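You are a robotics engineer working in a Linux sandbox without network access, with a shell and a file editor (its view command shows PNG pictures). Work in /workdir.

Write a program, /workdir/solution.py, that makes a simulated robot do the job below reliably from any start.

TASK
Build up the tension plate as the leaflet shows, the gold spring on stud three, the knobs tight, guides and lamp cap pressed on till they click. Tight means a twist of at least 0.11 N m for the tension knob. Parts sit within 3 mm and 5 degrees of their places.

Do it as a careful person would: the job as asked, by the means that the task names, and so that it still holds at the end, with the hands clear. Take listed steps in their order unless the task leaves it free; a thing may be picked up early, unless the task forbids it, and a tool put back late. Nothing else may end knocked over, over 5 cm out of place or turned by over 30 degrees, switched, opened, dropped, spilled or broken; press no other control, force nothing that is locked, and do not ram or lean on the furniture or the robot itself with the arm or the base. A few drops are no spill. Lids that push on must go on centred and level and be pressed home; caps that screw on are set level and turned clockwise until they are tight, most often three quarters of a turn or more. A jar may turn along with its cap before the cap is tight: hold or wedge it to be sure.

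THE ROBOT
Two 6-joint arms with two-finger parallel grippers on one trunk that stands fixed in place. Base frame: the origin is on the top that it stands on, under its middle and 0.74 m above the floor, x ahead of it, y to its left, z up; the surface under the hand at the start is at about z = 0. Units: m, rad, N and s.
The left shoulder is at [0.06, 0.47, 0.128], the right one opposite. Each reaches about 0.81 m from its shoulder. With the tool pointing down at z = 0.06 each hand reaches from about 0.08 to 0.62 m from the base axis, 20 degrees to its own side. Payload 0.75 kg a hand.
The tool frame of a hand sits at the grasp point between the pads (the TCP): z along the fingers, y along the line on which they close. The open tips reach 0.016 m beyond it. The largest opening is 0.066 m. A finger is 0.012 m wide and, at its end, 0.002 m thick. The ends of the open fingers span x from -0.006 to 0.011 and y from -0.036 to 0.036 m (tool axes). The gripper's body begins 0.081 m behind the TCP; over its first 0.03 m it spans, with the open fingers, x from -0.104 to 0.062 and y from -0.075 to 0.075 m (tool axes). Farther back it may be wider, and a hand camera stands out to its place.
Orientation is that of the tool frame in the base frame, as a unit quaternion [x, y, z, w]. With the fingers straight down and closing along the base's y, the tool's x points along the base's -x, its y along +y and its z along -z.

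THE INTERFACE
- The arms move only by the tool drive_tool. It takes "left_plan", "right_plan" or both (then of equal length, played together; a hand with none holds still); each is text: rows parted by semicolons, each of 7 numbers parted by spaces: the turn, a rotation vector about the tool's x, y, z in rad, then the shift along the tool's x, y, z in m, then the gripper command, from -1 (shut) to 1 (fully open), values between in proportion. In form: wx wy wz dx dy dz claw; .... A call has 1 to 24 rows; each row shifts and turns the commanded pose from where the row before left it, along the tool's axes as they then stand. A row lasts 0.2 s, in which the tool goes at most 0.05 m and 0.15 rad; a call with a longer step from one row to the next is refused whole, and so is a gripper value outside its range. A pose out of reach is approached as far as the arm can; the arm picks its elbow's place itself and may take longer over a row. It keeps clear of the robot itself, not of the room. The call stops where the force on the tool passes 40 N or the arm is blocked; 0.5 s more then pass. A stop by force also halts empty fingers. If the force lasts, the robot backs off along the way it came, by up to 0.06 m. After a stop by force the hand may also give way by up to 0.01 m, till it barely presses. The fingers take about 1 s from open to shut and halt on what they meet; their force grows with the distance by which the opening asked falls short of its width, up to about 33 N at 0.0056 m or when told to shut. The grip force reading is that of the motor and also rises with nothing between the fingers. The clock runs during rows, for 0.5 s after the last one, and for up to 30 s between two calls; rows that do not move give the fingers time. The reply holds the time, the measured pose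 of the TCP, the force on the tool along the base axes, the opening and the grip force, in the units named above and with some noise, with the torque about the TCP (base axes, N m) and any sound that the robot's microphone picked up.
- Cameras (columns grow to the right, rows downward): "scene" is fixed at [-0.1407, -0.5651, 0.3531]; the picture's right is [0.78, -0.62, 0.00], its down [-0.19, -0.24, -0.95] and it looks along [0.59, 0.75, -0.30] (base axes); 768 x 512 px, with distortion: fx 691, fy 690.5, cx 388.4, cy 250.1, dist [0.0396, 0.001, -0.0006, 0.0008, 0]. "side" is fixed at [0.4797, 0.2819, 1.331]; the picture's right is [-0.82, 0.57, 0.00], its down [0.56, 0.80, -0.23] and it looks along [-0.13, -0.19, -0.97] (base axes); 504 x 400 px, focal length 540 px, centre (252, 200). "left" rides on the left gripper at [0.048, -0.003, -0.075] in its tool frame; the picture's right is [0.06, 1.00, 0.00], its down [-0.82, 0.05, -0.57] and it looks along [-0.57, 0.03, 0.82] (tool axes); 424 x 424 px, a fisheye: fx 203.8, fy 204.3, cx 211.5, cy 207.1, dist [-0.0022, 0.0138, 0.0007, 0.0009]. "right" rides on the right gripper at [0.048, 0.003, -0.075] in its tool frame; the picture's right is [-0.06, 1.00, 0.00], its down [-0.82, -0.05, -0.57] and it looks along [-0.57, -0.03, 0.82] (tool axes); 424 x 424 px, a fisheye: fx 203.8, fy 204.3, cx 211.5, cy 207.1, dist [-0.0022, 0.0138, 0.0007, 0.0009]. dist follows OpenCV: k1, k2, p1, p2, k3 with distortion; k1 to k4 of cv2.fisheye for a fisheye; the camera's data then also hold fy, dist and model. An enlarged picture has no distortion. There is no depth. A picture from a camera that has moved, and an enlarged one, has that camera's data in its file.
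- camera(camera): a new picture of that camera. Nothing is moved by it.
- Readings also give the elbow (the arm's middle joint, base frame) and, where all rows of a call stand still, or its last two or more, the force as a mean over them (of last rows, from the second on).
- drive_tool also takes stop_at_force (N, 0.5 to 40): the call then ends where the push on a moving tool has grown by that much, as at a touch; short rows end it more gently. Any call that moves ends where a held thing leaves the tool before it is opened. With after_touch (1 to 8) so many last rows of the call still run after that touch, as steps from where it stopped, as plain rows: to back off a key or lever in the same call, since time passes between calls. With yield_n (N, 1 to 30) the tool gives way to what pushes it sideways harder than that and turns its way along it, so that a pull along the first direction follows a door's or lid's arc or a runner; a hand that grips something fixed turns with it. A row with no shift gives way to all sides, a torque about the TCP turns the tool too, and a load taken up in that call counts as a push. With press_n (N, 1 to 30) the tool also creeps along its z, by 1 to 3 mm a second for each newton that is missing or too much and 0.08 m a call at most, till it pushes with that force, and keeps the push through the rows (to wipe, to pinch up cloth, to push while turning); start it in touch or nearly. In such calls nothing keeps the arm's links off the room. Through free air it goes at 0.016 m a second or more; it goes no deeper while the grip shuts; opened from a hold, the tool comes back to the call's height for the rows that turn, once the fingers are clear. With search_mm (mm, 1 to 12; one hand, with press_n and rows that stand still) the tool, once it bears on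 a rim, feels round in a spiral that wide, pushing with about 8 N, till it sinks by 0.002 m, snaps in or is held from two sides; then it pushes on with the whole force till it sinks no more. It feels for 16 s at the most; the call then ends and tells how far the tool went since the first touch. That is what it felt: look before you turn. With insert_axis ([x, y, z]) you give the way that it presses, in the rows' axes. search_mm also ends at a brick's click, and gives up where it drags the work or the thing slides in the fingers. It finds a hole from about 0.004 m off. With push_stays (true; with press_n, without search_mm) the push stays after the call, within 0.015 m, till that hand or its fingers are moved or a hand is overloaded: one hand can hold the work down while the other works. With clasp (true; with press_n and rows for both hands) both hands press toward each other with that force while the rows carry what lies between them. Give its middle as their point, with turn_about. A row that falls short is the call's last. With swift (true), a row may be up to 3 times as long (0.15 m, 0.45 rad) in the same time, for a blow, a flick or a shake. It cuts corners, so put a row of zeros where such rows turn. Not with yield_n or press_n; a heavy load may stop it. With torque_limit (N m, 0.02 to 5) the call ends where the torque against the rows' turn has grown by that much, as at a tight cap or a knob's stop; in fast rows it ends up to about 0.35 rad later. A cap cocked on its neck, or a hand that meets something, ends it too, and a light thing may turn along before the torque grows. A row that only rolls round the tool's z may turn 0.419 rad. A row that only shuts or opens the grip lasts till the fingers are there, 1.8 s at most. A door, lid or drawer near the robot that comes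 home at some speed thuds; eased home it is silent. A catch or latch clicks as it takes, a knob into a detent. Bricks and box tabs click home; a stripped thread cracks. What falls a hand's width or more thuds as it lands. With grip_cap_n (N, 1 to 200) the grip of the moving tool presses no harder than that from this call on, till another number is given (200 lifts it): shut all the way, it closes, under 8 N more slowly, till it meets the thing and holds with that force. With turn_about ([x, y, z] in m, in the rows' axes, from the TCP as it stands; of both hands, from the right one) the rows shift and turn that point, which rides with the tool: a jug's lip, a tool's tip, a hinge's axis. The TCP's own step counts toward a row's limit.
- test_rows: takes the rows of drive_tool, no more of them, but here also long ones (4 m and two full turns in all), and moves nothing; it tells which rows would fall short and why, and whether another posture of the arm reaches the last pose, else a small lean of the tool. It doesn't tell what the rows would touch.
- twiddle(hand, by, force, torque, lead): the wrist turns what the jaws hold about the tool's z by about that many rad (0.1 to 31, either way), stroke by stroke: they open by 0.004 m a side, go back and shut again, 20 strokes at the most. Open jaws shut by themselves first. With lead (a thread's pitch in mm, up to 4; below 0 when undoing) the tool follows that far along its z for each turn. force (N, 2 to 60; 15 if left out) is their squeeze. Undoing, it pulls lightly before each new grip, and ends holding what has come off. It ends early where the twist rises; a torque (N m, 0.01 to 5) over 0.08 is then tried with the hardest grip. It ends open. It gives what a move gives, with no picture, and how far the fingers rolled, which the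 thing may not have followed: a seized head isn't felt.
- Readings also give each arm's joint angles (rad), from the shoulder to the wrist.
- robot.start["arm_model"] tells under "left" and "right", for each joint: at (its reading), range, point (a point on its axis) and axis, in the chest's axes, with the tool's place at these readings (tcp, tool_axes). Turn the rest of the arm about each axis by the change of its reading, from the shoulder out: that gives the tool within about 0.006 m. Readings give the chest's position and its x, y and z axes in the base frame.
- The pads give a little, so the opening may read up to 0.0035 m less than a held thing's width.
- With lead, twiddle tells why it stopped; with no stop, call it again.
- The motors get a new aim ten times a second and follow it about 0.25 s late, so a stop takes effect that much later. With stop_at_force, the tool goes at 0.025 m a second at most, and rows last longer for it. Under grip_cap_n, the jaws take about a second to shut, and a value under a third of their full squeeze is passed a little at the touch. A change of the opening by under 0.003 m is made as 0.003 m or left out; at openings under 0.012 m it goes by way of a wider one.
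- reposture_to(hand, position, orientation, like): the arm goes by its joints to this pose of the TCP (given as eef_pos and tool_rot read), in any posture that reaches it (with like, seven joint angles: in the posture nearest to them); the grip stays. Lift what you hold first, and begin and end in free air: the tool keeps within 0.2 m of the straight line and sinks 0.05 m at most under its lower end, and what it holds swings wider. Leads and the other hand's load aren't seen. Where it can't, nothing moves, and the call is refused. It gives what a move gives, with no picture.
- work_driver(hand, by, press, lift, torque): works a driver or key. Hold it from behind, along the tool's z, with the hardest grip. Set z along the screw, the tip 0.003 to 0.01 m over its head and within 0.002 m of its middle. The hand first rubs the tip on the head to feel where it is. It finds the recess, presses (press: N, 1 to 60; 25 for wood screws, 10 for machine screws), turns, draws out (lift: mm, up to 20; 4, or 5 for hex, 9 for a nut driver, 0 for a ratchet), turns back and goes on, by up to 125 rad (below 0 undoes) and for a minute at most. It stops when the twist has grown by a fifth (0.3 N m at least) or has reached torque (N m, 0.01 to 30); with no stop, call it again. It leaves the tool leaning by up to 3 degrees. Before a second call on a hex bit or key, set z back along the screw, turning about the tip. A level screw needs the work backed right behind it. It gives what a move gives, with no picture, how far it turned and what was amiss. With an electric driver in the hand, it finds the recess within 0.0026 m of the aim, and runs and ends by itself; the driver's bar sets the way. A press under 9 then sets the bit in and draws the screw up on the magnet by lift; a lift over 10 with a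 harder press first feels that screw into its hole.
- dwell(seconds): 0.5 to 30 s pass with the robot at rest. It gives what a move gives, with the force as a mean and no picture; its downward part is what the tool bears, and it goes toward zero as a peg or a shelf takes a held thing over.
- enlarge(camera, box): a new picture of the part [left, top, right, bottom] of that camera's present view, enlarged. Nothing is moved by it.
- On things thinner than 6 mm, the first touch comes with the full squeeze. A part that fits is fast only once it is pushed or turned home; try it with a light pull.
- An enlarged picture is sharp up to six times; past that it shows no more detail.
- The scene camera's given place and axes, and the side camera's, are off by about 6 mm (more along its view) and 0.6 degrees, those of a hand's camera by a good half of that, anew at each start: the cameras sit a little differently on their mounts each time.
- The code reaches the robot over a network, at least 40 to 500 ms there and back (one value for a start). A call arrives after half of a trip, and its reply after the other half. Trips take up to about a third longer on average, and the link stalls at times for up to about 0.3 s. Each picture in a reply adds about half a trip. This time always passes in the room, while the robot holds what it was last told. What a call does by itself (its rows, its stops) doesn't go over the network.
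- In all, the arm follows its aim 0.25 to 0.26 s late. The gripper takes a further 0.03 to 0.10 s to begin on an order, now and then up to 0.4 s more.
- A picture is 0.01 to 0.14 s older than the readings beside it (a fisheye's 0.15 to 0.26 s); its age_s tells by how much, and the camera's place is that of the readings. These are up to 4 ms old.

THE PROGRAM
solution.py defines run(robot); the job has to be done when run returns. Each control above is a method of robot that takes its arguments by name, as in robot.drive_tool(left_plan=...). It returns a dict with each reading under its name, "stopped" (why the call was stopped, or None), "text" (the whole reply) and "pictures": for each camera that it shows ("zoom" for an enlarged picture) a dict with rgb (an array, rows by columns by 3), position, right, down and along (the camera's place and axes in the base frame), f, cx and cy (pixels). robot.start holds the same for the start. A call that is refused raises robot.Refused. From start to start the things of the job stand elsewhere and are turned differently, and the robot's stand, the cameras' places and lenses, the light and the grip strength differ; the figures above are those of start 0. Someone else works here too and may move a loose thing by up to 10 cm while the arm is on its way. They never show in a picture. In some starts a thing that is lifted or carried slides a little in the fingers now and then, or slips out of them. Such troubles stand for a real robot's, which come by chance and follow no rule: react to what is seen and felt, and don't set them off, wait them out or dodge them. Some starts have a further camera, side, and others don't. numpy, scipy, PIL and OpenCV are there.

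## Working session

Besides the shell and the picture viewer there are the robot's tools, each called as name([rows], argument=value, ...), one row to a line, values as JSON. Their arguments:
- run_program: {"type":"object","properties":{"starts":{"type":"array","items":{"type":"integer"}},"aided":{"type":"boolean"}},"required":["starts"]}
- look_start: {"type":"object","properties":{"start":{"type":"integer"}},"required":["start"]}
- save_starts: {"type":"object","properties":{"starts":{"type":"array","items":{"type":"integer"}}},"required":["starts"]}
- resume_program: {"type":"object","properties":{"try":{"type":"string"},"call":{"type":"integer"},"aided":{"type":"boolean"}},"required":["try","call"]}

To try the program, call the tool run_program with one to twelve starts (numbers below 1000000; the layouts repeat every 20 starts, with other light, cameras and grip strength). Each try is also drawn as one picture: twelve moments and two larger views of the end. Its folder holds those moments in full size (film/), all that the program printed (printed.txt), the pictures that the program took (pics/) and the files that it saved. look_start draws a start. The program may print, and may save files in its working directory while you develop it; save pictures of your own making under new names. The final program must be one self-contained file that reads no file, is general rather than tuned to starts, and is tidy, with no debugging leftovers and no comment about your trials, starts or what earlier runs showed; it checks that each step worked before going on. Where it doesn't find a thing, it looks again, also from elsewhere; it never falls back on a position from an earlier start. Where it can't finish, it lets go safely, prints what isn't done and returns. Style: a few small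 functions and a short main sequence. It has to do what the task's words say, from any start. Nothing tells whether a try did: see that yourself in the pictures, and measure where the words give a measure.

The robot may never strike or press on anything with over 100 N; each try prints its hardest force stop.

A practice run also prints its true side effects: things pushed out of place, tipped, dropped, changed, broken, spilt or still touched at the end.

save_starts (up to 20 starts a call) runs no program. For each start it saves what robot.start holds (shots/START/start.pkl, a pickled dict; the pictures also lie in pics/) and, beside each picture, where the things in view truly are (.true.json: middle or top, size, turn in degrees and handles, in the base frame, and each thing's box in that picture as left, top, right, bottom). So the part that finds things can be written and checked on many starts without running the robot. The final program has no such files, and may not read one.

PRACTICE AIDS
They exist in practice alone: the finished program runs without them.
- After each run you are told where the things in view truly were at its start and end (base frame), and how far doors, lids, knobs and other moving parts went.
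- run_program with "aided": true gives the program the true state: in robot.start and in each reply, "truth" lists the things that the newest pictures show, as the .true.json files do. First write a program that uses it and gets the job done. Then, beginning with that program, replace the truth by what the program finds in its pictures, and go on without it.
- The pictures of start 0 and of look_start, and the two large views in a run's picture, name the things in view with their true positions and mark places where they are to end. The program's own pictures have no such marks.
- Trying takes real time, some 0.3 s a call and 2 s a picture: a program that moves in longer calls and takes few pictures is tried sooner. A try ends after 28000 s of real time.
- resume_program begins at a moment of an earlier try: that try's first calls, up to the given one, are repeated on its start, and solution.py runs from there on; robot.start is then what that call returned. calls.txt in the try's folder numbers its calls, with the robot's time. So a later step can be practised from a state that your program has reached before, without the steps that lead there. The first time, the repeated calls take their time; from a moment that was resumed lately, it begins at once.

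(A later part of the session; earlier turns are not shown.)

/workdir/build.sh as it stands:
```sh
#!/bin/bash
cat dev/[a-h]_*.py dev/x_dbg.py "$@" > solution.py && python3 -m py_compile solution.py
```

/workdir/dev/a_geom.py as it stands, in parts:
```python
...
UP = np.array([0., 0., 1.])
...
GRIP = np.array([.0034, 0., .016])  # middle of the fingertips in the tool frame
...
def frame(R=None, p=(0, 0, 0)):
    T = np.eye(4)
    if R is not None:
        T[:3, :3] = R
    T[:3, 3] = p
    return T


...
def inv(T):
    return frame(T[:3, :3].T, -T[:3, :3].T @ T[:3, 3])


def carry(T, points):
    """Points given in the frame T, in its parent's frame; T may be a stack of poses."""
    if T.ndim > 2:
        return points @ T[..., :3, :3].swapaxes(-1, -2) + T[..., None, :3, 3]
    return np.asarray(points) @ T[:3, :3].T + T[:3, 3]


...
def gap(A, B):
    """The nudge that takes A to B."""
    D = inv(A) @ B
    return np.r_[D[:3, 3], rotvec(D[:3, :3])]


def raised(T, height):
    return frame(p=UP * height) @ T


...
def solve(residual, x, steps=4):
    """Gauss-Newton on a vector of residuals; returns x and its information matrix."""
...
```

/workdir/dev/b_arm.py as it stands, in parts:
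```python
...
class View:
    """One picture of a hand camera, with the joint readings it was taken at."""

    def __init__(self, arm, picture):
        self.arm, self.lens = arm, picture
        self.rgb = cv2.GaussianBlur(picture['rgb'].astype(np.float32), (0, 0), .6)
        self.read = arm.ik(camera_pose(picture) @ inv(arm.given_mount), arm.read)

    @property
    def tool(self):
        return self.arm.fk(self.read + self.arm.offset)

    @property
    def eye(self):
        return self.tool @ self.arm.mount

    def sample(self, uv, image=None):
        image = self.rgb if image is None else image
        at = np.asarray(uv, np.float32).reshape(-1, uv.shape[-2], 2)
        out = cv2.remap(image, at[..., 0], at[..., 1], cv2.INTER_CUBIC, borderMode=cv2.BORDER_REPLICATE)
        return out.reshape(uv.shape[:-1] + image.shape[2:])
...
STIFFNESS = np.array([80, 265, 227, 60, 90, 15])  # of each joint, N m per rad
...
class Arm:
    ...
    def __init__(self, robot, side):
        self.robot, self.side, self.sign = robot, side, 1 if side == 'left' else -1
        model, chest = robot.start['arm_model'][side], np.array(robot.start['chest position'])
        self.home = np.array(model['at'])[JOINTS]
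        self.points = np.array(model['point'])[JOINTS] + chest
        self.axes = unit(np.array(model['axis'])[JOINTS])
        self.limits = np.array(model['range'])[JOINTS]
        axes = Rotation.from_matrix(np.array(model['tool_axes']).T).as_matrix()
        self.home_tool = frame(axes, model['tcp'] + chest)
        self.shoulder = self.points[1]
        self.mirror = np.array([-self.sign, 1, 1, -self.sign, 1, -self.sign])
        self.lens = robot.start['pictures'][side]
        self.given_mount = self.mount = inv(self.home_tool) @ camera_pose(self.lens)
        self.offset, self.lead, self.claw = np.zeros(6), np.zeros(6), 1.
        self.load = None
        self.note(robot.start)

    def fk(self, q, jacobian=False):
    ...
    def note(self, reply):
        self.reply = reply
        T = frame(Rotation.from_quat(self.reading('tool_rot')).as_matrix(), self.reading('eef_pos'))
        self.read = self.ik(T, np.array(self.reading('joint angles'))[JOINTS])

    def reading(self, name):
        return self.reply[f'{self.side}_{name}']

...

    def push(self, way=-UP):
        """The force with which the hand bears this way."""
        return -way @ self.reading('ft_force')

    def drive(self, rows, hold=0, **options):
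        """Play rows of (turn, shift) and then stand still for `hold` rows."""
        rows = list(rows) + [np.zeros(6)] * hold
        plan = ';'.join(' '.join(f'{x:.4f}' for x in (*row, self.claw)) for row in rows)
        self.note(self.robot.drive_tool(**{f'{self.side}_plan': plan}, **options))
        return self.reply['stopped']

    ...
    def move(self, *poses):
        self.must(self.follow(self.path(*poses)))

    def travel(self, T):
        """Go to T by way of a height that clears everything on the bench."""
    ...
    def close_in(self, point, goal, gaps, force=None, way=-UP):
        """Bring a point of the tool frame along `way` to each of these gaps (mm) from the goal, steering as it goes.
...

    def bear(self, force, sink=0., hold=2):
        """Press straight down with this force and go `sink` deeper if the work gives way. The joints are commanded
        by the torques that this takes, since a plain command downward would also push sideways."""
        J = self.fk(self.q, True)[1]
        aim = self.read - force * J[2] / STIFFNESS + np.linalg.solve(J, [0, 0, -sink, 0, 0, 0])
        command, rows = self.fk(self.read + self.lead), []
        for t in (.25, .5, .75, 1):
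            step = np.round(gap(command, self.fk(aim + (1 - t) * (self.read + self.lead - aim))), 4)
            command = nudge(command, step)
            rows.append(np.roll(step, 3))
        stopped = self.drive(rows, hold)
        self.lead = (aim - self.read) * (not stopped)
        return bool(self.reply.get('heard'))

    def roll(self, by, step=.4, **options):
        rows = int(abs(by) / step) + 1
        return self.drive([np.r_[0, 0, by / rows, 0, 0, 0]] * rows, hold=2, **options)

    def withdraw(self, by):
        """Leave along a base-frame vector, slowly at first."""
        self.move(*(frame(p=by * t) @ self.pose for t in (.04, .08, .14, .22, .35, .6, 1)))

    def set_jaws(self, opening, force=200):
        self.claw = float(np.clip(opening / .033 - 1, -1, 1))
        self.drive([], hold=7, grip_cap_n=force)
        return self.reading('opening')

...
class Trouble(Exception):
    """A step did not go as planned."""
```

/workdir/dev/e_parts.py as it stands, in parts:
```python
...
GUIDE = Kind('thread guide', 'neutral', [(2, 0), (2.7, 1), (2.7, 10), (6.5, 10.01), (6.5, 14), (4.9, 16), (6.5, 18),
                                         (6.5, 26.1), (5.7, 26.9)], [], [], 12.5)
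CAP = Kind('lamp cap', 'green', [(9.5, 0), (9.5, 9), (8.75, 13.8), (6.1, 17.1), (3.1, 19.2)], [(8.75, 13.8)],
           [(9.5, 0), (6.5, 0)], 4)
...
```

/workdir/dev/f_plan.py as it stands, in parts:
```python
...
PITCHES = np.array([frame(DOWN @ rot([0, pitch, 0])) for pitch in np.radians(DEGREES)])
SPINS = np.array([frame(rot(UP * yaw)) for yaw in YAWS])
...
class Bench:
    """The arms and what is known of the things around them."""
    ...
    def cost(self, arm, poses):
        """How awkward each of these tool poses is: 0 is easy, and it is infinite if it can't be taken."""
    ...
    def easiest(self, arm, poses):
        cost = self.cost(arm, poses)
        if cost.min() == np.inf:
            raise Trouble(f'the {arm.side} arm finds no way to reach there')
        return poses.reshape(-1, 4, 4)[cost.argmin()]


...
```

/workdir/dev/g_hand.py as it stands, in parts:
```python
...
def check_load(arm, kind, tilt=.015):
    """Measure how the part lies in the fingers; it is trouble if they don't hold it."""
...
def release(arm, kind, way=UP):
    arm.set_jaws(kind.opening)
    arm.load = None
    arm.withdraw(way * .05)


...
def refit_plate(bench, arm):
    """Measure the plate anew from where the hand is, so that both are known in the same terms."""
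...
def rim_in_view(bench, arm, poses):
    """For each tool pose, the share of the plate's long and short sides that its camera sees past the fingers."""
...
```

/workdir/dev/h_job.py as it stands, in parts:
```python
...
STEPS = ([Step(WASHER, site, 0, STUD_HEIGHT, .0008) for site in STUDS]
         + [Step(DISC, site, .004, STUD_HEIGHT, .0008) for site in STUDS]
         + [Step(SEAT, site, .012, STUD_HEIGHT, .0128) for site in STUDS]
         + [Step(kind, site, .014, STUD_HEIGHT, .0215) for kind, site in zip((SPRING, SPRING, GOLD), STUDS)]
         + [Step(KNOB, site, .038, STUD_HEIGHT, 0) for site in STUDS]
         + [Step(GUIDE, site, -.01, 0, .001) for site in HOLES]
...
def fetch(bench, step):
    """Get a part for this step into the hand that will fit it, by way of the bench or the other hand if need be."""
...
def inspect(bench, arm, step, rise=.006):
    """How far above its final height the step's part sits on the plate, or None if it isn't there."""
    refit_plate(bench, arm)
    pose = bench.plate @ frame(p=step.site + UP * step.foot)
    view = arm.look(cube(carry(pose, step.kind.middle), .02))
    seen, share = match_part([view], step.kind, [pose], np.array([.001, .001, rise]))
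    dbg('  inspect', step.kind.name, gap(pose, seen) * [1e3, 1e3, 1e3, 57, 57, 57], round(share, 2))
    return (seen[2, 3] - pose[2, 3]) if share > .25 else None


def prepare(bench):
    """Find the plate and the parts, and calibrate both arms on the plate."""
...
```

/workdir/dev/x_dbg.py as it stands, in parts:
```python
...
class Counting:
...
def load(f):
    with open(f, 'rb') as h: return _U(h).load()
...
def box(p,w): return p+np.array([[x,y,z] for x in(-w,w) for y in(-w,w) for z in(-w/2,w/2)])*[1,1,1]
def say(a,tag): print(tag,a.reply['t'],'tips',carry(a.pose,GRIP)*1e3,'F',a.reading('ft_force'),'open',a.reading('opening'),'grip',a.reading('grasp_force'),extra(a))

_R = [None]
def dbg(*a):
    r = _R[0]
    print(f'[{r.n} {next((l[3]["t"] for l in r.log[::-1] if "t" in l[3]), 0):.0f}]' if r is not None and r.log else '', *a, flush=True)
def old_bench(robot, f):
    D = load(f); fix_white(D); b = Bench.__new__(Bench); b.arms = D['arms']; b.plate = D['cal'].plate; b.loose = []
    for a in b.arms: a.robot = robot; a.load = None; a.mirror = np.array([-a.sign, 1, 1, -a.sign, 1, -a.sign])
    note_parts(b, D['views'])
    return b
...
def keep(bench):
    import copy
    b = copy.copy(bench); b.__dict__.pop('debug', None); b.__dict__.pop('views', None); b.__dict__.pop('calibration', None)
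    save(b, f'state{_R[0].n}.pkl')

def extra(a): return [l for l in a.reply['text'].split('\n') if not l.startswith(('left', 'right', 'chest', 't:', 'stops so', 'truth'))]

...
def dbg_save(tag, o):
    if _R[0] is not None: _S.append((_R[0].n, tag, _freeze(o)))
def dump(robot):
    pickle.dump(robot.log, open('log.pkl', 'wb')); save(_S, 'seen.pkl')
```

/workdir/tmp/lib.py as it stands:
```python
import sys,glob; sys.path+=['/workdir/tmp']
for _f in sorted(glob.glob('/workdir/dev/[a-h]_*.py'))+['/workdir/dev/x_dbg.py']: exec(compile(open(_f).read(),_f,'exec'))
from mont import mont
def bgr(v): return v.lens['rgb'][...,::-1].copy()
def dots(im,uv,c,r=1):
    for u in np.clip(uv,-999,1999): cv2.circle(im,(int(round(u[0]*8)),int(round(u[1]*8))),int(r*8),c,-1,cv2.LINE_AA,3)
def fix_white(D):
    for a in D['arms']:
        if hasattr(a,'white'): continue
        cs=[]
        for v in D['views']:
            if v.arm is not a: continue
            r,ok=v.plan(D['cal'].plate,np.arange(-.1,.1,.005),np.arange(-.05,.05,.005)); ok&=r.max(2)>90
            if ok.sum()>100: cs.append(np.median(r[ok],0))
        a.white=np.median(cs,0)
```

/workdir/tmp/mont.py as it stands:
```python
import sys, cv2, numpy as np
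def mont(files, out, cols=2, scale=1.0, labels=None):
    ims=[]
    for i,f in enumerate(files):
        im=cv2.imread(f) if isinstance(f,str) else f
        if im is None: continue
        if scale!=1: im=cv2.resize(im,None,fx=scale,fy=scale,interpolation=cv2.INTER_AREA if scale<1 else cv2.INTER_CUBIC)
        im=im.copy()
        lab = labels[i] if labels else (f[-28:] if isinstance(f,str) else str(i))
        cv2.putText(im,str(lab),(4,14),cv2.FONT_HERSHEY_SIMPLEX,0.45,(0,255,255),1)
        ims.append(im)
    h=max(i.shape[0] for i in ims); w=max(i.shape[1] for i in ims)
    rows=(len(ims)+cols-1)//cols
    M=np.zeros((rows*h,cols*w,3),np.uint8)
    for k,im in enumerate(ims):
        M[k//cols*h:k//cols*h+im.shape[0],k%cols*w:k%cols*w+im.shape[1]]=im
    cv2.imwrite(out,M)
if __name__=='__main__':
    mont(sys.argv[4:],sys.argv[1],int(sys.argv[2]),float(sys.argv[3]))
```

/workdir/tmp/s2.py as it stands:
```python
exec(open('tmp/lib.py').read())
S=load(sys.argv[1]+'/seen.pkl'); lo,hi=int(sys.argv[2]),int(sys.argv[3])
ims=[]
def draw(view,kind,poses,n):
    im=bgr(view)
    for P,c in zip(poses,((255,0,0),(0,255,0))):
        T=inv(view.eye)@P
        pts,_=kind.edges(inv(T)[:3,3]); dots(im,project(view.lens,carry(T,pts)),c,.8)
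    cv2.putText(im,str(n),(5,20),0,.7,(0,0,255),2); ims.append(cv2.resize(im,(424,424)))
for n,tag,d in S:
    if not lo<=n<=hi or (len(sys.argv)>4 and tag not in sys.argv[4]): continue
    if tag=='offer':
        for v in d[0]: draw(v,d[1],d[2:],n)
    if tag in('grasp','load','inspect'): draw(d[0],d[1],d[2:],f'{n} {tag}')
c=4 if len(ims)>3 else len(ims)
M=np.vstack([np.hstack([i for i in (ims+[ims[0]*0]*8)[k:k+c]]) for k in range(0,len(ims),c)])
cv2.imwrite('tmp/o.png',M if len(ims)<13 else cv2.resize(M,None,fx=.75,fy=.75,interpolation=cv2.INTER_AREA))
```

```bash
cd /workdir; python3 - <<'E'
p='dev/b_arm.py'; s=open(p).read()
a=s.index("    def bear("); b=s.index("    def roll(")
s=s[:a]+'''    def bear(self, force, point, free, sink=0.):
        """Press straight down at a point of the tool frame with this force above the `free` wrench, and go `sink`
        deeper if the work gives way. This is commanded by the joint torques that it takes, since a plain command
        downward would also push sideways."""
        T, J = self.fk(self.read, True)
        wanted = free + force * np.r_[UP, np.cross(T[:3, :3] @ point, UP)]
        turn = J.T @ (self.wrench - wanted) / STIFFNESS + np.linalg.solve(J, [0, 0, -sink, 0, 0, 0])
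        self.lead = np.zeros(6)
        return self.drive([np.roll(gap(T, self.fk(self.read + turn)), 3) / 3] * 3, hold=3)

'''+s[b:]
s=s.replace('''    def push(self, way=-UP):''','''    @property
    def wrench(self):
        return np.r_[self.reply.get(f'{self.side}_mean force', self.reading('ft_force')), self.reading('moment')]

    def push(self, way=-UP):''')
s=s.replace('''        self.load = None
        self.note(robot.start)''','''        self.load, self.clicks = None, 0
        self.note(robot.start)''')
s=s.replace('''        self.reply = reply
''','''        self.reply = reply
        self.clicks += 'snap' in str(reply.get('heard'))
''')
s=s.replace('''        self.drive([], hold=7, grip_cap_n=force)
''','''        rest, self.lead = gap(self.fk(self.read + self.lead), self.fk(self.read)), np.zeros(6)
        self.drive([np.roll(rest, 3)], hold=6, grip_cap_n=force)
''')
open(p,'w').write(s)
p='dev/x_dbg.py'; s=open(p).read()
s=s.replace('''else '', *a, flush=True)''','''else '', *a, file=open('dbg.txt', 'a'))''')
s=s.replace("def say(a,tag): print(","def say(a,tag): dbg(")
s=s.replace("a.robot = robot; a.load = None;","a.robot = robot; a.load = None; a.clicks = 0;")
open(p,'w').write(s)
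p='dev/e_parts.py'; s=open(p).read()
s=s.replace("[], [], 12.5)","[], [], 14)")
open(p,'w').write(s)
p='dev/h_job.py'; s=open(p).read()
s=s.replace('''    return (seen[2, 3]''','''    dbg_save('inspect', (view, step.kind, pose, seen))
    return (seen[2, 3]''')
open(p,'w').write(s)
E
cat > dev/exp10.py <<'E'
def over(bench, arm, step):
    def options(height):
        return bench.plate @ frame(p=step.site + UP * height) @ SPINS @ inv(arm.load)
    o = options(step.gate + .016)
    spin = (bench.cost(arm, options(step.foot)) + bench.cost(arm, o) + 8 * np.maximum(.8 - rim_in_view(bench, arm, o), 0)).argmin()
    arm.travel(options(.06)[spin]); refit_plate(bench, arm)
    for k in range(3):
        arm.move(options(step.gate + .018)[spin]); refit_plate(bench, arm); check_load(arm, GUIDE)
        foot = arm.load[:3, 3]; gate = carry(bench.plate, step.site + UP * step.gate)
        def st(tag): dbg('   ', tag, (carry(arm.pose, foot) - gate) * 1e3, 'tilt', (arm.pose @ arm.load)[:2, 2] * 57, arm.wrench - free, extra(arm))
        arm.close_in(foot, gate, (11, 8, 6, 4, 2)); free = arm.wrench
        st('gate'); stopped = arm.close_in(foot, gate, (0, -1.5, -3), 5); st('in')
        if carry(arm.pose, foot)[2] - gate[2] < -.002: return foot, gate, st, free
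        arm.withdraw(UP * .02)
    raise Trouble('not in')
def toppress(bench, arm, step):
    top = carry(bench.plate, step.site + UP * (step.foot + step.kind.height))
    T = bench.easiest(arm, frame(p=top) @ SPINS @ PITCHES[:, None] @ frame(p=-GRIP))
    arm.claw = -1; arm.travel(raised(T, .035)); arm.set_jaws(0); refit_plate(bench, arm)
    top = carry(bench.plate, step.site + UP * (step.foot + step.kind.height))
    arm.close_in(GRIP, top, (20, 14, 10), 10); free = arm.wrench
    def st(tag): dbg('   top', tag, (carry(arm.pose, GRIP) - top) * 1e3, arm.wrench - free, extra(arm))
    arm.close_in(GRIP, top, (8, 6, 4, 2, 0, -2), 5); st('touch'); c = arm.clicks
    for f in (8, 13, 18, 23, 28):
        arm.bear(f, GRIP, free); st(f)
        if arm.clicks > c: break
    arm.bear(0, GRIP, free); st(0)
    arm.withdraw(UP * .05); arm.set_jaws(.04); inspect(bench, arm, step)
def one(bench, mode, step):
    arm = fetch(bench, step); c = arm.clicks
    foot, gate, st, free = over(bench, arm, step)
    dbg('MODE', mode)
    if mode == 'wiggle':
        arm.bear(8, foot, free); st('bear 8')
        for w in ((1, 0), (-2, 0), (1, 0), (0, 1), (0, -2), (0, 1)):
            arm.drive([np.r_[np.array(w) * .0125, 0, 0, 0, 0]] * 2, hold=2, turn_about=(foot - UP * .003).tolist()); st(f'wiggle {w}')
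            arm.bear(8, foot, free); st('bear 8')
    if mode != 'drop':
        for f in (8, 12, 16, 20, 24, 28, 32):
            if arm.clicks > c or carry(arm.pose, GRIP)[2] - gate[2] < .0008: break
            arm.bear(f, foot, free); st(f'bear {f}')
        arm.bear(0, foot, free); st('unload')
    release(arm, GUIDE); inspect(bench, arm, step)
    if arm.clicks == c: toppress(bench, arm, step)
def run(robot):
    robot = _R[0] = Counting(robot); t0 = time.time()
    bench = Bench(robot)
    try:
        prepare(bench); keep(bench); dbg('real', time.time() - t0, [(k.name, p * 1e3) for k, p in bench.loose if k in (GUIDE, CAP)], len(bench.loose))
        for mode, step in zip(('drop', 'bear', 'wiggle'), STEPS[-4:-1]):
            try: one(bench, mode, step)
            except Trouble as e:
                dbg('TROUBLE', e)
                for arm in bench.arms: arm.withdraw(UP * .05); arm.set_jaws(.066); arm.load = None
            dbg('real', time.time() - t0)
    finally:
        dump(robot)
E
./build.sh dev/exp10.py
```

```text
(no output)
```

run_program(starts=[0,3,4,7])

```text
start 0: the program crashed; ended at 31 s after 15 calls; force stops 0; side effects: none; picture: runs/028_start0/film.png
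truly, at the start (base frame, m): tension plate middle [0.388, 0.13, 0.039], turned -6.0 degrees; felt washer middle [0.273, 0.394, 0.027], turned 0.0 degrees; tension disc middle [0.343, 0.395, 0.029], turned 0.0 degrees; spring seat middle [0.413, 0.395, 0.029], turned 0.0 degrees; spring middle [0.346, -0.199, 0.03], turned 0.0 degrees; felt washer middle [0.273, 0.332, 0.027], turned 0.0 degrees; tension disc middle [0.343, 0.333, 0.029], turned 0.0 degrees; spring seat middle [0.413, 0.333, 0.029], turned 0.0 degrees; spring middle [0.346, -0.075, 0.03], turned 0.0 degrees; felt washer middle [0.274, 0.27, 0.027], turned 0.0 degrees; tension disc middle [0.344, 0.271, 0.029], turned 0.0 degrees; spring seat middle [0.414, 0.271, 0.029], turned 0.0 degrees; spring middle [0.346, -0.137, 0.03], turned 0.0 degrees; tension knob middle [0.416, -0.075, 0.031], turned 0.0 degrees; thread guide middle [0.199, -0.057, 0.013], turned -2.0 degrees; tension knob middle [0.416, -0.137, 0.031], turned 0.0 degrees
truly, at the end (base frame, m): tension plate middle [0.388, 0.13, 0.039], turned -6.0 degrees; felt washer middle [0.273, 0.394, 0.027], turned 0.0 degrees; tension disc middle [0.343, 0.395, 0.029], turned 0.0 degrees; spring seat middle [0.413, 0.395, 0.029], turned 0.0 degrees; spring middle [0.346, -0.199, 0.03], turned 0.0 degrees; felt washer middle [0.273, 0.332, 0.027], turned 0.0 degrees; tension disc middle [0.343, 0.333, 0.029], turned 0.0 degrees; spring seat middle [0.413, 0.333, 0.029], turned 0.0 degrees; spring middle [0.346, -0.075, 0.03], turned 0.0 degrees; felt washer middle [0.274, 0.27, 0.027], turned 0.0 degrees; tension disc middle [0.344, 0.271, 0.029], turned 0.0 degrees; spring seat middle [0.414, 0.271, 0.029], turned 0.0 degrees; spring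 middle [0.346, -0.137, 0.03], turned 0.0 degrees; tension knob middle [0.416, -0.075, 0.031], turned 0.0 degrees; thread guide middle [0.199, -0.057, 0.013], turned -2.0 degrees; tension knob middle [0.416, -0.137, 0.031], turned 0.0 degrees
Traceback (most recent call last):
  File "solution.py", line 1379, in run
    prepare(bench); keep(bench); dbg('real', time.time() - t0, [(k.name, p * 1e3) for k, p in bench.loose if k in (GUIDE, CAP)], len(bench.loose))
    ~~~~~~~^^^^^^^
  File "solution.py", line 1245, in prepare
    raise Trouble('the fingertips could not be seen')
<run_path>.Trouble: the fingertips could not be seen

start 3: the program crashed; ended at 55 s after 30 calls; force stops 0; side effects: none; picture: runs/028_start3/film.png
truly, at the start (base frame, m): tension plate middle [0.202, 0.036, 0.037], turned 176.0 degrees; felt washer middle [0.252, 0.293, 0.027], turned 2.0 degrees; tension disc middle [0.322, 0.295, 0.029], turned 2.0 degrees; spring seat middle [0.392, 0.297, 0.029], turned 2.0 degrees; spring middle [0.339, -0.299, 0.03], turned 2.0 degrees; felt washer middle [0.254, 0.231, 0.027], turned 2.0 degrees; tension disc middle [0.324, 0.233, 0.029], turned 2.0 degrees; spring seat middle [0.394, 0.235, 0.029], turned 2.0 degrees; spring middle [0.335, -0.175, 0.03], turned 2.0 degrees; felt washer middle [0.255, 0.169, 0.027], turned 2.0 degrees; tension disc middle [0.325, 0.171, 0.029], turned 2.0 degrees; spring seat middle [0.395, 0.173, 0.029], turned 2.0 degrees; spring middle [0.337, -0.237, 0.03], turned 2.0 degrees; tension knob middle [0.405, -0.173, 0.031], turned 2.0 degrees; thread guide middle [0.199, -0.16, 0.013], turned -103.0 degrees; tension knob middle [0.407, -0.235, 0.031], turned 2.0 degrees
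truly, at the end (base frame, m): tension plate middle [0.202, 0.036, 0.037], turned 176.0 degrees; felt washer middle [0.252, 0.293, 0.027], turned 2.0 degrees; tension disc middle [0.322, 0.295, 0.029], turned 2.0 degrees; spring seat middle [0.392, 0.297, 0.029], turned 2.0 degrees; spring middle [0.339, -0.299, 0.03], turned 2.0 degrees; felt washer middle [0.254, 0.231, 0.027], turned 2.0 degrees; tension disc middle [0.324, 0.233, 0.029], turned 2.0 degrees; spring seat middle [0.394, 0.235, 0.029], turned 2.0 degrees; spring middle [0.335, -0.175, 0.03], turned 2.0 degrees; felt washer middle [0.255, 0.169, 0.027], turned 2.0 degrees; tension disc middle [0.325, 0.171, 0.029], turned 2.0 degrees; spring seat middle [0.395, 0.173, 0.029], turned 2.0 degrees; spring middle [0.337, -0.237, 0.03], turned 2.0 degrees; tension knob middle [0.405, -0.173, 0.031], turned 2.0 degrees; thread guide middle [0.199, -0.16, 0.013], turned -103.0 degrees; tension knob middle [0.407, -0.235, 0.031], turned 2.0 degrees
Traceback (most recent call last):
  File "solution.py", line 1379, in run
    prepare(bench); keep(bench); dbg('real', time.time() - t0, [(k.name, p * 1e3) for k, p in bench.loose if k in (GUIDE, CAP)], len(bench.loose))
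    ~~~~~~~^^^^^^^
  File "solution.py", line 1248, in prepare
    raise Trouble('the plate was not found')
<run_path>.Trouble: the plate was not found

start 4: the program ran to its end; ended at 773 s after 339 calls; force stops 0; side effects: none; picture: runs/028_start4/film.png
truly, at the start (base frame, m): tension plate middle [0.355, 0.126, 0.039], turned -5.0 degrees; felt washer middle [0.279, 0.387, 0.027], turned -1.0 degrees; tension disc middle [0.349, 0.386, 0.029], turned -1.0 degrees; spring seat middle [0.419, 0.385, 0.029], turned -1.0 degrees; spring middle [0.34, -0.208, 0.03], turned -1.0 degrees; felt washer middle [0.278, 0.325, 0.027], turned -1.0 degrees; tension disc middle [0.348, 0.324, 0.029], turned -1.0 degrees; spring seat middle [0.418, 0.323, 0.029], turned -1.0 degrees; spring middle [0.342, -0.084, 0.03], turned -1.0 degrees; felt washer middle [0.277, 0.263, 0.027], turned -1.0 degrees; tension disc middle [0.347, 0.262, 0.029], turned -1.0 degrees; spring seat middle [0.417, 0.261, 0.029], turned -1.0 degrees; spring middle [0.341, -0.146, 0.03], turned -1.0 degrees; tension knob middle [0.412, -0.085, 0.031], turned -1.0 degrees; thread guide middle [0.499, -0.185, 0.012], turned 129.0 degrees; tension knob middle [0.411, -0.147, 0.031], turned -1.0 degrees
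truly, at the end (base frame, m): tension plate middle [0.355, 0.126, 0.039], turned -5.0 degrees; felt washer middle [0.279, 0.387, 0.027], turned -1.0 degrees; tension disc middle [0.349, 0.386, 0.029], turned -1.0 degrees; spring seat middle [0.419, 0.385, 0.029], turned -1.0 degrees; spring middle [0.34, -0.208, 0.03], turned -1.0 degrees; felt washer middle [0.278, 0.325, 0.027], turned -1.0 degrees; tension disc middle [0.348, 0.324, 0.029], turned -1.0 degrees; spring seat middle [0.418, 0.323, 0.029], turned -1.0 degrees; spring middle [0.342, -0.084, 0.03], turned -1.0 degrees; felt washer middle [0.277, 0.263, 0.027], turned -1.0 degrees; tension disc middle [0.347, 0.262, 0.029], turned -1.0 degrees; spring seat middle [0.417, 0.261, 0.029], turned -1.0 degrees; spring middle [0.341, -0.146, 0.03], turned -1.0 degrees; tension knob middle [0.412, -0.085, 0.031], turned -1.0 degrees; thread guide middle [0.401, -0.053, 0.012], turned 89.0 degrees; tension knob middle [0.411, -0.147, 0.031], turned -1.0 degrees

start 7: the program ran to its end; ended at 618 s after 269 calls; force stops 0; side effects: none; picture: runs/028_start7/film.png
truly, at the start (base frame, m): tension plate middle [0.396, 0.079, 0.039], turned 179.0 degrees; felt washer middle [0.287, 0.416, 0.027], turned -2.0 degrees; tension disc middle [0.357, 0.413, 0.029], turned -2.0 degrees; spring seat middle [0.427, 0.411, 0.029], turned -2.0 degrees; spring middle [0.335, -0.18, 0.03], turned -2.0 degrees; felt washer middle [0.285, 0.354, 0.027], turned -2.0 degrees; tension disc middle [0.355, 0.351, 0.029], turned -2.0 degrees; spring seat middle [0.425, 0.349, 0.029], turned -2.0 degrees; spring middle [0.34, -0.056, 0.03], turned -2.0 degrees; felt washer middle [0.283, 0.292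, 0.027], turned -2.0 degrees; tension disc middle [0.353, 0.289, 0.029], turned -2.0 degrees; spring seat middle [0.423, 0.287, 0.029], turned -2.0 degrees; spring middle [0.338, -0.118, 0.03], turned -2.0 degrees; tension knob middle [0.41, -0.059, 0.031], turned -2.0 degrees; thread guide middle [0.496, -0.143, 0.013], turned 131.0 degrees; tension knob middle [0.408, -0.121, 0.031], turned -2.0 degrees
truly, at the end (base frame, m): tension plate middle [0.396, 0.079, 0.039], turned 179.0 degrees; felt washer middle [0.287, 0.416, 0.027], turned -2.0 degrees; tension disc middle [0.357, 0.413, 0.029], turned -2.0 degrees; spring seat middle [0.427, 0.411, 0.029], turned -2.0 degrees; spring middle [0.337, -0.178, 0.03], turned -1.0 degrees; felt washer middle [0.285, 0.354, 0.027], turned -2.0 degrees; tension disc middle [0.355, 0.351, 0.029], turned -2.0 degrees; spring seat middle [0.425, 0.349, 0.029], turned -2.0 degrees; spring middle [0.34, -0.054, 0.03], turned -1.0 degrees; felt washer middle [0.283, 0.292, 0.027], turned -2.0 degrees; tension disc middle [0.353, 0.289, 0.029], turned -2.0 degrees; spring seat middle [0.423, 0.287, 0.029], turned -2.0 degrees; spring middle [0.339, -0.116, 0.03], turned -1.0 degrees; tension knob middle [0.41, -0.056, 0.031], turned -1.0 degrees; thread guide middle [0.495, -0.142, 0.013], turned 136.0 degrees; tension knob middle [0.409, -0.118, 0.031], turned -1.0 degrees
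```

```bash
cd /workdir; for s in 4 7; do echo == $s; cut -c1-200 runs/028_start$s/dbg.txt | sed 's/stopped in row.*/STOP/' | grep -v "plate \[" ; done
```

```text
== 4
[82 245] real 160.45492935180664 [('thread guide', array([ 237.2 , -277.34,   20.  ])), ('thread guide', array([205.46, -22.48,  20.  ])), ('lamp cap', array([280.86, -20.68,  20.  ])), ('thread guide
[87 260] measured thread guide spot [205.46 -22.48  20.  ] foot [203.93 -35.9   14.36] axis [0.07 1.   0.  ] [0.32 0.65]
[87 260]  route 0.1 right -90 left 0 least 0.1
[90 270]   grasp right lean 0 stretch 0.472 moved [-0.68 -0.09  0.16] 0.67
[95 279]    at [0.44 0.16 0.41] False
[98 284]    load thread guide [ 4.71  0.59 12.47] change [ 0.05  0.59 -0.16  0.4  -0.48 -0.  ] 0.49 0.0047
[101 293]    load thread guide [ 4.72  0.66 12.64] change [ 0.17  0.07 -0.01  1.23  0.48  0.  ] 0.45 0.0047
[101 293]   meet right [0.25 0.05 0.23] [ 50.13  31.13  71.9   73.98  79.35 -98.06] [  68.1     0.22   71.94   -2.58   89.61 -159.97]
[106 304]    offered [ 0.95 -0.86 -0.17 -1.67  0.   -0.  ] 0.79
[108 310]   grasp left lean 18 stretch 0.485 moved [0.19 0.16 0.07] 0.71
[114 320]    at [ 0.28  0.38 -1.2 ] False
[120 337]    load thread guide [ 6.31 -0.12 28.21] change [-1.61 -0.12 -0.5   0.16  1.55 -0.  ] 0.35 0.0121
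[126 348]    load thread guide [ 6.3  -0.12 28.11] change [ 0.01  0.01  0.1   0.16  0.45 -0.  ] 0.43 0.0113
[131 357]     gate [0.84 0.17 2.58] tilt [-0.38 -0.53] [0. 0. 0. 0. 0. 0.] []
[134 362]     in [ 0.89 -0.03 -1.62] tilt [-0.42 -0.42] [ 1.6   1.    7.3   0.1  -0.03 -0.01] []
[138 366]    load thread guide [ 6.86  0.01 28.18] change [-0.55  0.12 -0.09  0.31  1.06 -0.  ] 0.39 0.0113
[143 375]     gate [ 0.99 -1.13  4.78] tilt [-1.46  1.11] [0. 0. 0. 0. 0. 0.] []
[146 380]     in [-0.06  0.37 -1.72] tilt [-1.5   1.48] [ 0.9   1.1   1.5   0.02 -0.01 -0.01] ["STOP
[150 384]    load thread guide [ 6.97  0.05 28.09] change [-0.12  0.05  0.08  0.14  0.42  0.  ] 0.55 0.0113
[155 393]     gate [0.21 0.66 2.48] tilt [-0.71  0.3 ] [0. 0. 0. 0. 0. 0.] []
[158 398]     in [ 0.42 -1.13 -2.84] tilt [-0.71  0.57] [ 0.9   0.7   3.4  -0.04  0.03 -0.02] []
[158 398] MODE drop
[162 403]   inspect thread guide [-0.08 -1.5   4.14 -0.65 -0.78 -0.  ] 0.52
[171 420]    top touch [ 0.99 -1.9   7.66] [ 0.5   0.8   7.2   0.07 -0.04  0.05] []
[172 422]    top 8 [ 0.78 -1.8   7.49] [ 0.46 -1.21  8.27 -0.02 -0.07  0.04] []
[173 424]    top 13 [ 0.99 -1.74  7.21] [-0.1   0.51 10.45  0.01 -0.07 -0.03] []
[174 426]    top 18 [ 0.78 -1.54  6.5 ] [-0.65 -1.81 15.02 -0.07 -0.06  0.01] []
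[175 428]    top 23 [ 0.36 -1.13  2.78] [ 2.12 -2.23 17.47  0.02 -0.17  0.01] ['heard: snap']
[176 431]    top 0 [ 0.22 -1.45  2.67] [ 0.21 -0.65  1.06 -0.1  -0.05 -0.01] []
[180 436]   inspect thread guide [-0.47 -0.72 -2.07 -0.91 -1.22 -0.  ] 0.39
[180 436] real 418.8520302772522
[186 454] measured thread guide spot [ 494.17 -196.1    20.  ] foot [ 509.05 -185.34   13.88] axis [-0.79 -0.61  0.02] [0.23 0.73]
[186 454]  route 10.2 right 65 left 0 least 10.2
[189 462]   grasp right lean 29 stretch 0.447 moved [-0.22 -0.12  0.18] 0.77
[195 473]    at [-0.32 -0.83 -1.96] False
[198 478]    load thread guide [ 2.87  0.58 16.47] change [-0.35  0.58  0.7   0.98 -0.6   0.  ] 0.69 0.0047
[201 488]    load thread guide [ 2.74  0.68 16.11] change [ 0.38  0.1   0.03  0.01 -1.17 -0.  ] 0.81 0.0045
[201 488]   meet right [0.24 0.05 0.23] [ 59.71  16.2   80.18  38.93  55.43 128.36] [ 56.93  -0.64  74.37  13.16  88.6  159.61]
[206 499]    offered [-3.68 -0.86  0.5   0.22 -0.77 -0.  ] 0.78
[210 513]   grasp left lean 23 stretch 0.472 moved [-0.12  0.71  0.08] 0.86
[215 522]    at [-0.4  -0.25 -0.24] False
[221 538]    load thread guide [ 3.06 -0.13 28.96] change [ 0.28 -0.13  0.01  0.22 -0.39  0.  ] 0.56 0.0115
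[227 552]    load thread guide [ 2.97  0.14 29.09] change [ 0.09  0.27 -0.13  0.65 -0.12  0.  ] 0.43 0.0115
[232 562]     gate [-0.25  0.76  1.73] tilt [-0.18 -0.38] [0. 0. 0. 0. 0. 0.] []
[235 566]     in [ 0.13  0.64 -0.08] tilt [-0.17 -0.38] [-2.5   3.2   5.6   0.06  0.05  0.04] []
[239 571]    load thread guide [ 2.84  0.25 29.21] change [ 0.13  0.11 -0.12  0.09  0.22  0.  ] 0.47 0.0115
[244 580]     gate [0.92 0.34 3.22] tilt [-0.66  1.26] [0. 0. 0. 0. 0. 0.] []
[247 585]     in [ 0.57 -0.91 -1.38] tilt [-0.99  1.73] [0.1  0.7  3.5  0.   0.03 0.02] []
[251 589]    load thread guide [ 2.75  0.3  29.39] change [ 0.09  0.05 -0.18  0.18  0.08  0.  ] 0.48 0.0115
[255 597]     gate [0.2  0.13 2.29] tilt [-0.75  0.58] [0. 0. 0. 0. 0. 0.] []
[257 600]     in [ 0.84 -0.82 -1.14] tilt [-0.97  0.69] [ 1.5  -0.4   0.4   0.    0.   -0.01] ["STOP
[258 603] TROUBLE not in
[262 613] real 681.3782994747162
[267 626] measured thread guide spot [ 237.2  -277.34   20.  ] foot [ 224.37 -278.71    7.1 ] axis [ 1.    0.07 -0.01] [0.18 0.69]
[267 626]  route 2.0 right -90 left 0 least 2.0
[270 635]   grasp right lean 0 stretch 0.271 moved [-0.12  0.23  0.14] 0.79
[275 644]    at [-0.13  0.7   3.13] STOP
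[278 649]    load thread guide [ 3.61  0.5  12.96] change [-0.82  0.5   1.42  1.29  0.21  0.  ] 0.33 0.0047
[281 660]    load thread guide [ 3.65  0.72 13.17] change [ 0.2   0.22 -0.04  0.83  0.22 -0.  ] 0.39 0.0047
[281 660]   meet right [0.25 0.05 0.23] [ 49.91  31.48  71.26  73.53  79.76 -97.56] [  67.59   -1.19   74.12   -2.16   87.51 -160.3 ]
[286 671]    offered [ 3.63 -1.77  0.78 -2.82 -0.03 -0.  ] 0.78
[288 678]   grasp left lean 19 stretch 0.479 moved [0.02 0.69 0.02] 0.74
[293 686]    at [ 0.42 -0.14 -0.41] False
[299 703]    load thread guide [ 3.82 -0.09 27.77] change [ 0.45 -0.09  0.05  0.31 -0.6   0.  ] 0.66 0.0113
[305 714]    load thread guide [ 4.39 -0.05 28.37] change [-0.58  0.03 -0.6  -0.03  0.24  0.  ] 0.4 0.0113
[310 723]     gate [-0.79  0.47  4.53] tilt [ 0.51 -0.59] [0. 0. 0. 0. 0. 0.] []
[312 726]     in [ 1.28 -2.15  2.07] tilt [-0.09 -0.04] [ 0.5  -2.3   0.4  -0.05  0.   -0.02] ["STOP
[316 730]    load thread guide [ 4.13 -0.03 28.61] change [ 0.26  0.02 -0.24 -0.15  0.09  0.  ] 0.56 0.0113
[320 738]     gate [0.53 0.04 4.26] tilt [-0.27  0.6 ] [0. 0. 0. 0. 0. 0.] []
[323 743]     in [ 0.65 -0.22 -0.58] tilt [-0.6   1.21] [ 0.4  -0.2   3.8  -0.02 -0.01 -0.01] []
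[327 747]    load thread guide [ 3.9  -0.19 28.81] change [ 0.23 -0.16 -0.2  -0.21 -0.49  0.  ] 0.59 0.0113
[331 755]     gate [ 0.38 -0.21  3.57] tilt [-0.41  1.05] [0. 0. 0. 0. 0. 0.] []
[334 759]     in [ 0.41 -0.09 -1.45] tilt [-0.7   1.25] [-0.4  -0.9   6.4   0.04 -0.02  0.02] []
[335 762] TROUBLE not in
[339 772] real 952.9089813232422
== 7
[102 278] real 178.66025829315186 [('lamp cap', array([247.98, 220.05,  20.  ])), ('thread guide', array([437.43, 164.7 ,  20.  ])), ('thread guide', array([445.87, -33.29,  20.  ]))] 18
[108 295] measured thread guide spot [437.43 164.7   20.  ] foot [430.86 151.47  12.99] axis [0.6  0.8  0.02] [0.17 0.66]
[108 295]  route inf left -90 right -180 least 2.1
[112 309]  relay 12 9.1 left 90 [-0.5   0.87  0.    0.24  0.01  0.01]
[116 323]   grasp left lean 0 stretch 0.499 moved [ 0.14  0.26 -0.08] 0.73
[120 328]    at [ 1.12  0.19 10.58] STOP
[123 332]    load thread guide [ 0.79  0.04 14.62] change [-0.18  0.04  0.04 -0.58  0.58  0.  ] 0.69 0.0044
[126 339]    load thread guide [ 0.89  0.04 14.75] change [-0.13 -0.    0.1   0.34  0.79 -0.  ] 0.77 0.0044
[127 343]    touch [242.47   9.94  11.68] [0.8, -1.7, 0.0] STOP
[128 345]    touch [242.57   9.74  11.68] [0.5, 0.2, 0.2] STOP
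[134 354] measured thread guide spot [235.8   21.36  11.64] foot [242.48   9.6   11.04] axis [-0.51  0.86  0.03] [0.16 0.65]
[134 354]  route 2.1 right -90 left 10 least 2.1
[139 372]   grasp right lean 0 stretch 0.525 moved [-0.87 -2.24 -0.44] 0.7
[144 378]    at [-0.55 -0.27  0.56] False
[147 382]    load thread guide [ 4.62 -0.03 13.88] change [-0.26 -0.03  0.13 -0.4  -0.49 -0.  ] 0.54 0.0044
[150 390]    load thread guide [ 4.64 -0.08 13.91] change [ 0.03 -0.05 -0.02  0.58  0.26  0.  ] 0.46 0.0044
[150 390]   meet right [ 0.25 -0.01  0.23] [  44.97   22.16   85.81   73.68   83.24 -104.48] [  75.7     3.79   70.24  -10.77   80.84 -151.72]
[155 400]    offered [ 0.17 -0.93 -1.4  -0.92  0.47  0.  ] 0.78
[157 406]   grasp left lean 28 stretch 0.502 moved [ 0.08 -0.65 -0.02] 0.62
[162 412]    at [-0.15 -0.07  0.04] False
[168 427]    load thread guide [ 1.87  0.2  29.64] change [-1.02  0.2  -0.6   0.19 -0.04 -0.  ] 0.58 0.0115
[175 443]    load thread guide [ 1.73 -0.16 29.7 ] change [ 0.14 -0.37 -0.08 -0.64 -0.08  0.  ] 0.56 0.0115
[180 450]     gate [ 1.4  -0.13  2.88] tilt [ 0.2  -0.57] [0. 0. 0. 0. 0. 0.] []
[182 452]     in [1.56 0.03 0.31] tilt [ 0.11 -0.5 ] [ 0.5   1.3   0.3  -0.03 -0.1  -0.03] ["STOP
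[186 456]    load thread guide [ 0.69  0.01 29.79] change [ 1.01  0.17 -0.27  0.14 -1.77  0.  ] 0.61 0.0115
[191 463]     gate [0.97 0.06 4.21] tilt [ 0.17 -0.64] [0. 0. 0. 0. 0. 0.] []
[194 467]     in [ 1.37 -0.18  0.22] tilt [-0.2  -0.37] [-1.2   0.7   0.1  -0.07 -0.02 -0.01] ["STOP
[198 470]    load thread guide [ 0.39  0.05 30.02] change [ 0.24  0.05 -0.28  0.01 -0.45  0.  ] 0.7 0.0115
[203 477]     gate [0.57 0.29 3.08] tilt [-0.88  0.54] [0. 0. 0. 0. 0. 0.] []
[206 481]     in [ 0.66  0.39 -0.26] tilt [-0.99  0.76] [ 0.1   1.3  -0.6  -0.06 -0.07  0.01] ["STOP
[207 483] TROUBLE not in
[211 492] real 432.6590075492859
[218 510] measured thread guide spot [445.87 -33.29  20.  ] foot [435.88 -35.43  11.06] axis [ 0.99  0.13 -0.02] [0.2  0.68]
[218 510]  route 14.2 right 80 left 0 least 14.2
[222 524]   grasp right lean 18 stretch 0.575 moved [-1.54  0.34  0.83] 0.82
[226 530]    at [ 3.27 -0.19 14.15] STOP
[229 534]    load thread guide [ 0.77  0.84 28.77] change [-0.17  0.84  0.36  0.63 -0.07  0.  ] 0.1 0.0
[229 534] TROUBLE the thread guide is not held properly
[233 544] real 509.1065158843994
[265 609] measured thread guide spot [446.86 -32.05  20.  ] foot [435.26 -32.23  12.29] axis [ 0.99  0.1  -0.01] [0.19 0.68]
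[265 609]  route inf left -180 right 35 least inf
[265 609] TROUBLE the thread guide is out of reach
[269 618] real 555.0361042022705
```

```bash
cd /workdir; python3 tmp/s2.py runs/028_start7 110 230 grasp; cp tmp/o.png tmp/o1.png; python3 tmp/mont.py tmp/o2.png 4 1.0 runs/028_start0/pics/*zoom.png runs/028_start3/pics/*zoom.png runs/028_start3/pics/000_scene.png; ls runs/028_start3/pics | grep png; python3 tmp/mont.py tmp/o3.png 4 1.0 $(ls runs/028_start3/pics/*_{left,right}.png | grep -v 000_)
```

```text
000_left.png
000_right.png
000_scene.png
000_side.png
005_right.png
008_right.png
010_right.png
013_right.png
015_right.png
018_right.png
019_zoom.png
024_left.png
027_left.png
029_left.png
032_left.png
034_left.png
037_left.png
038_zoom.png
```

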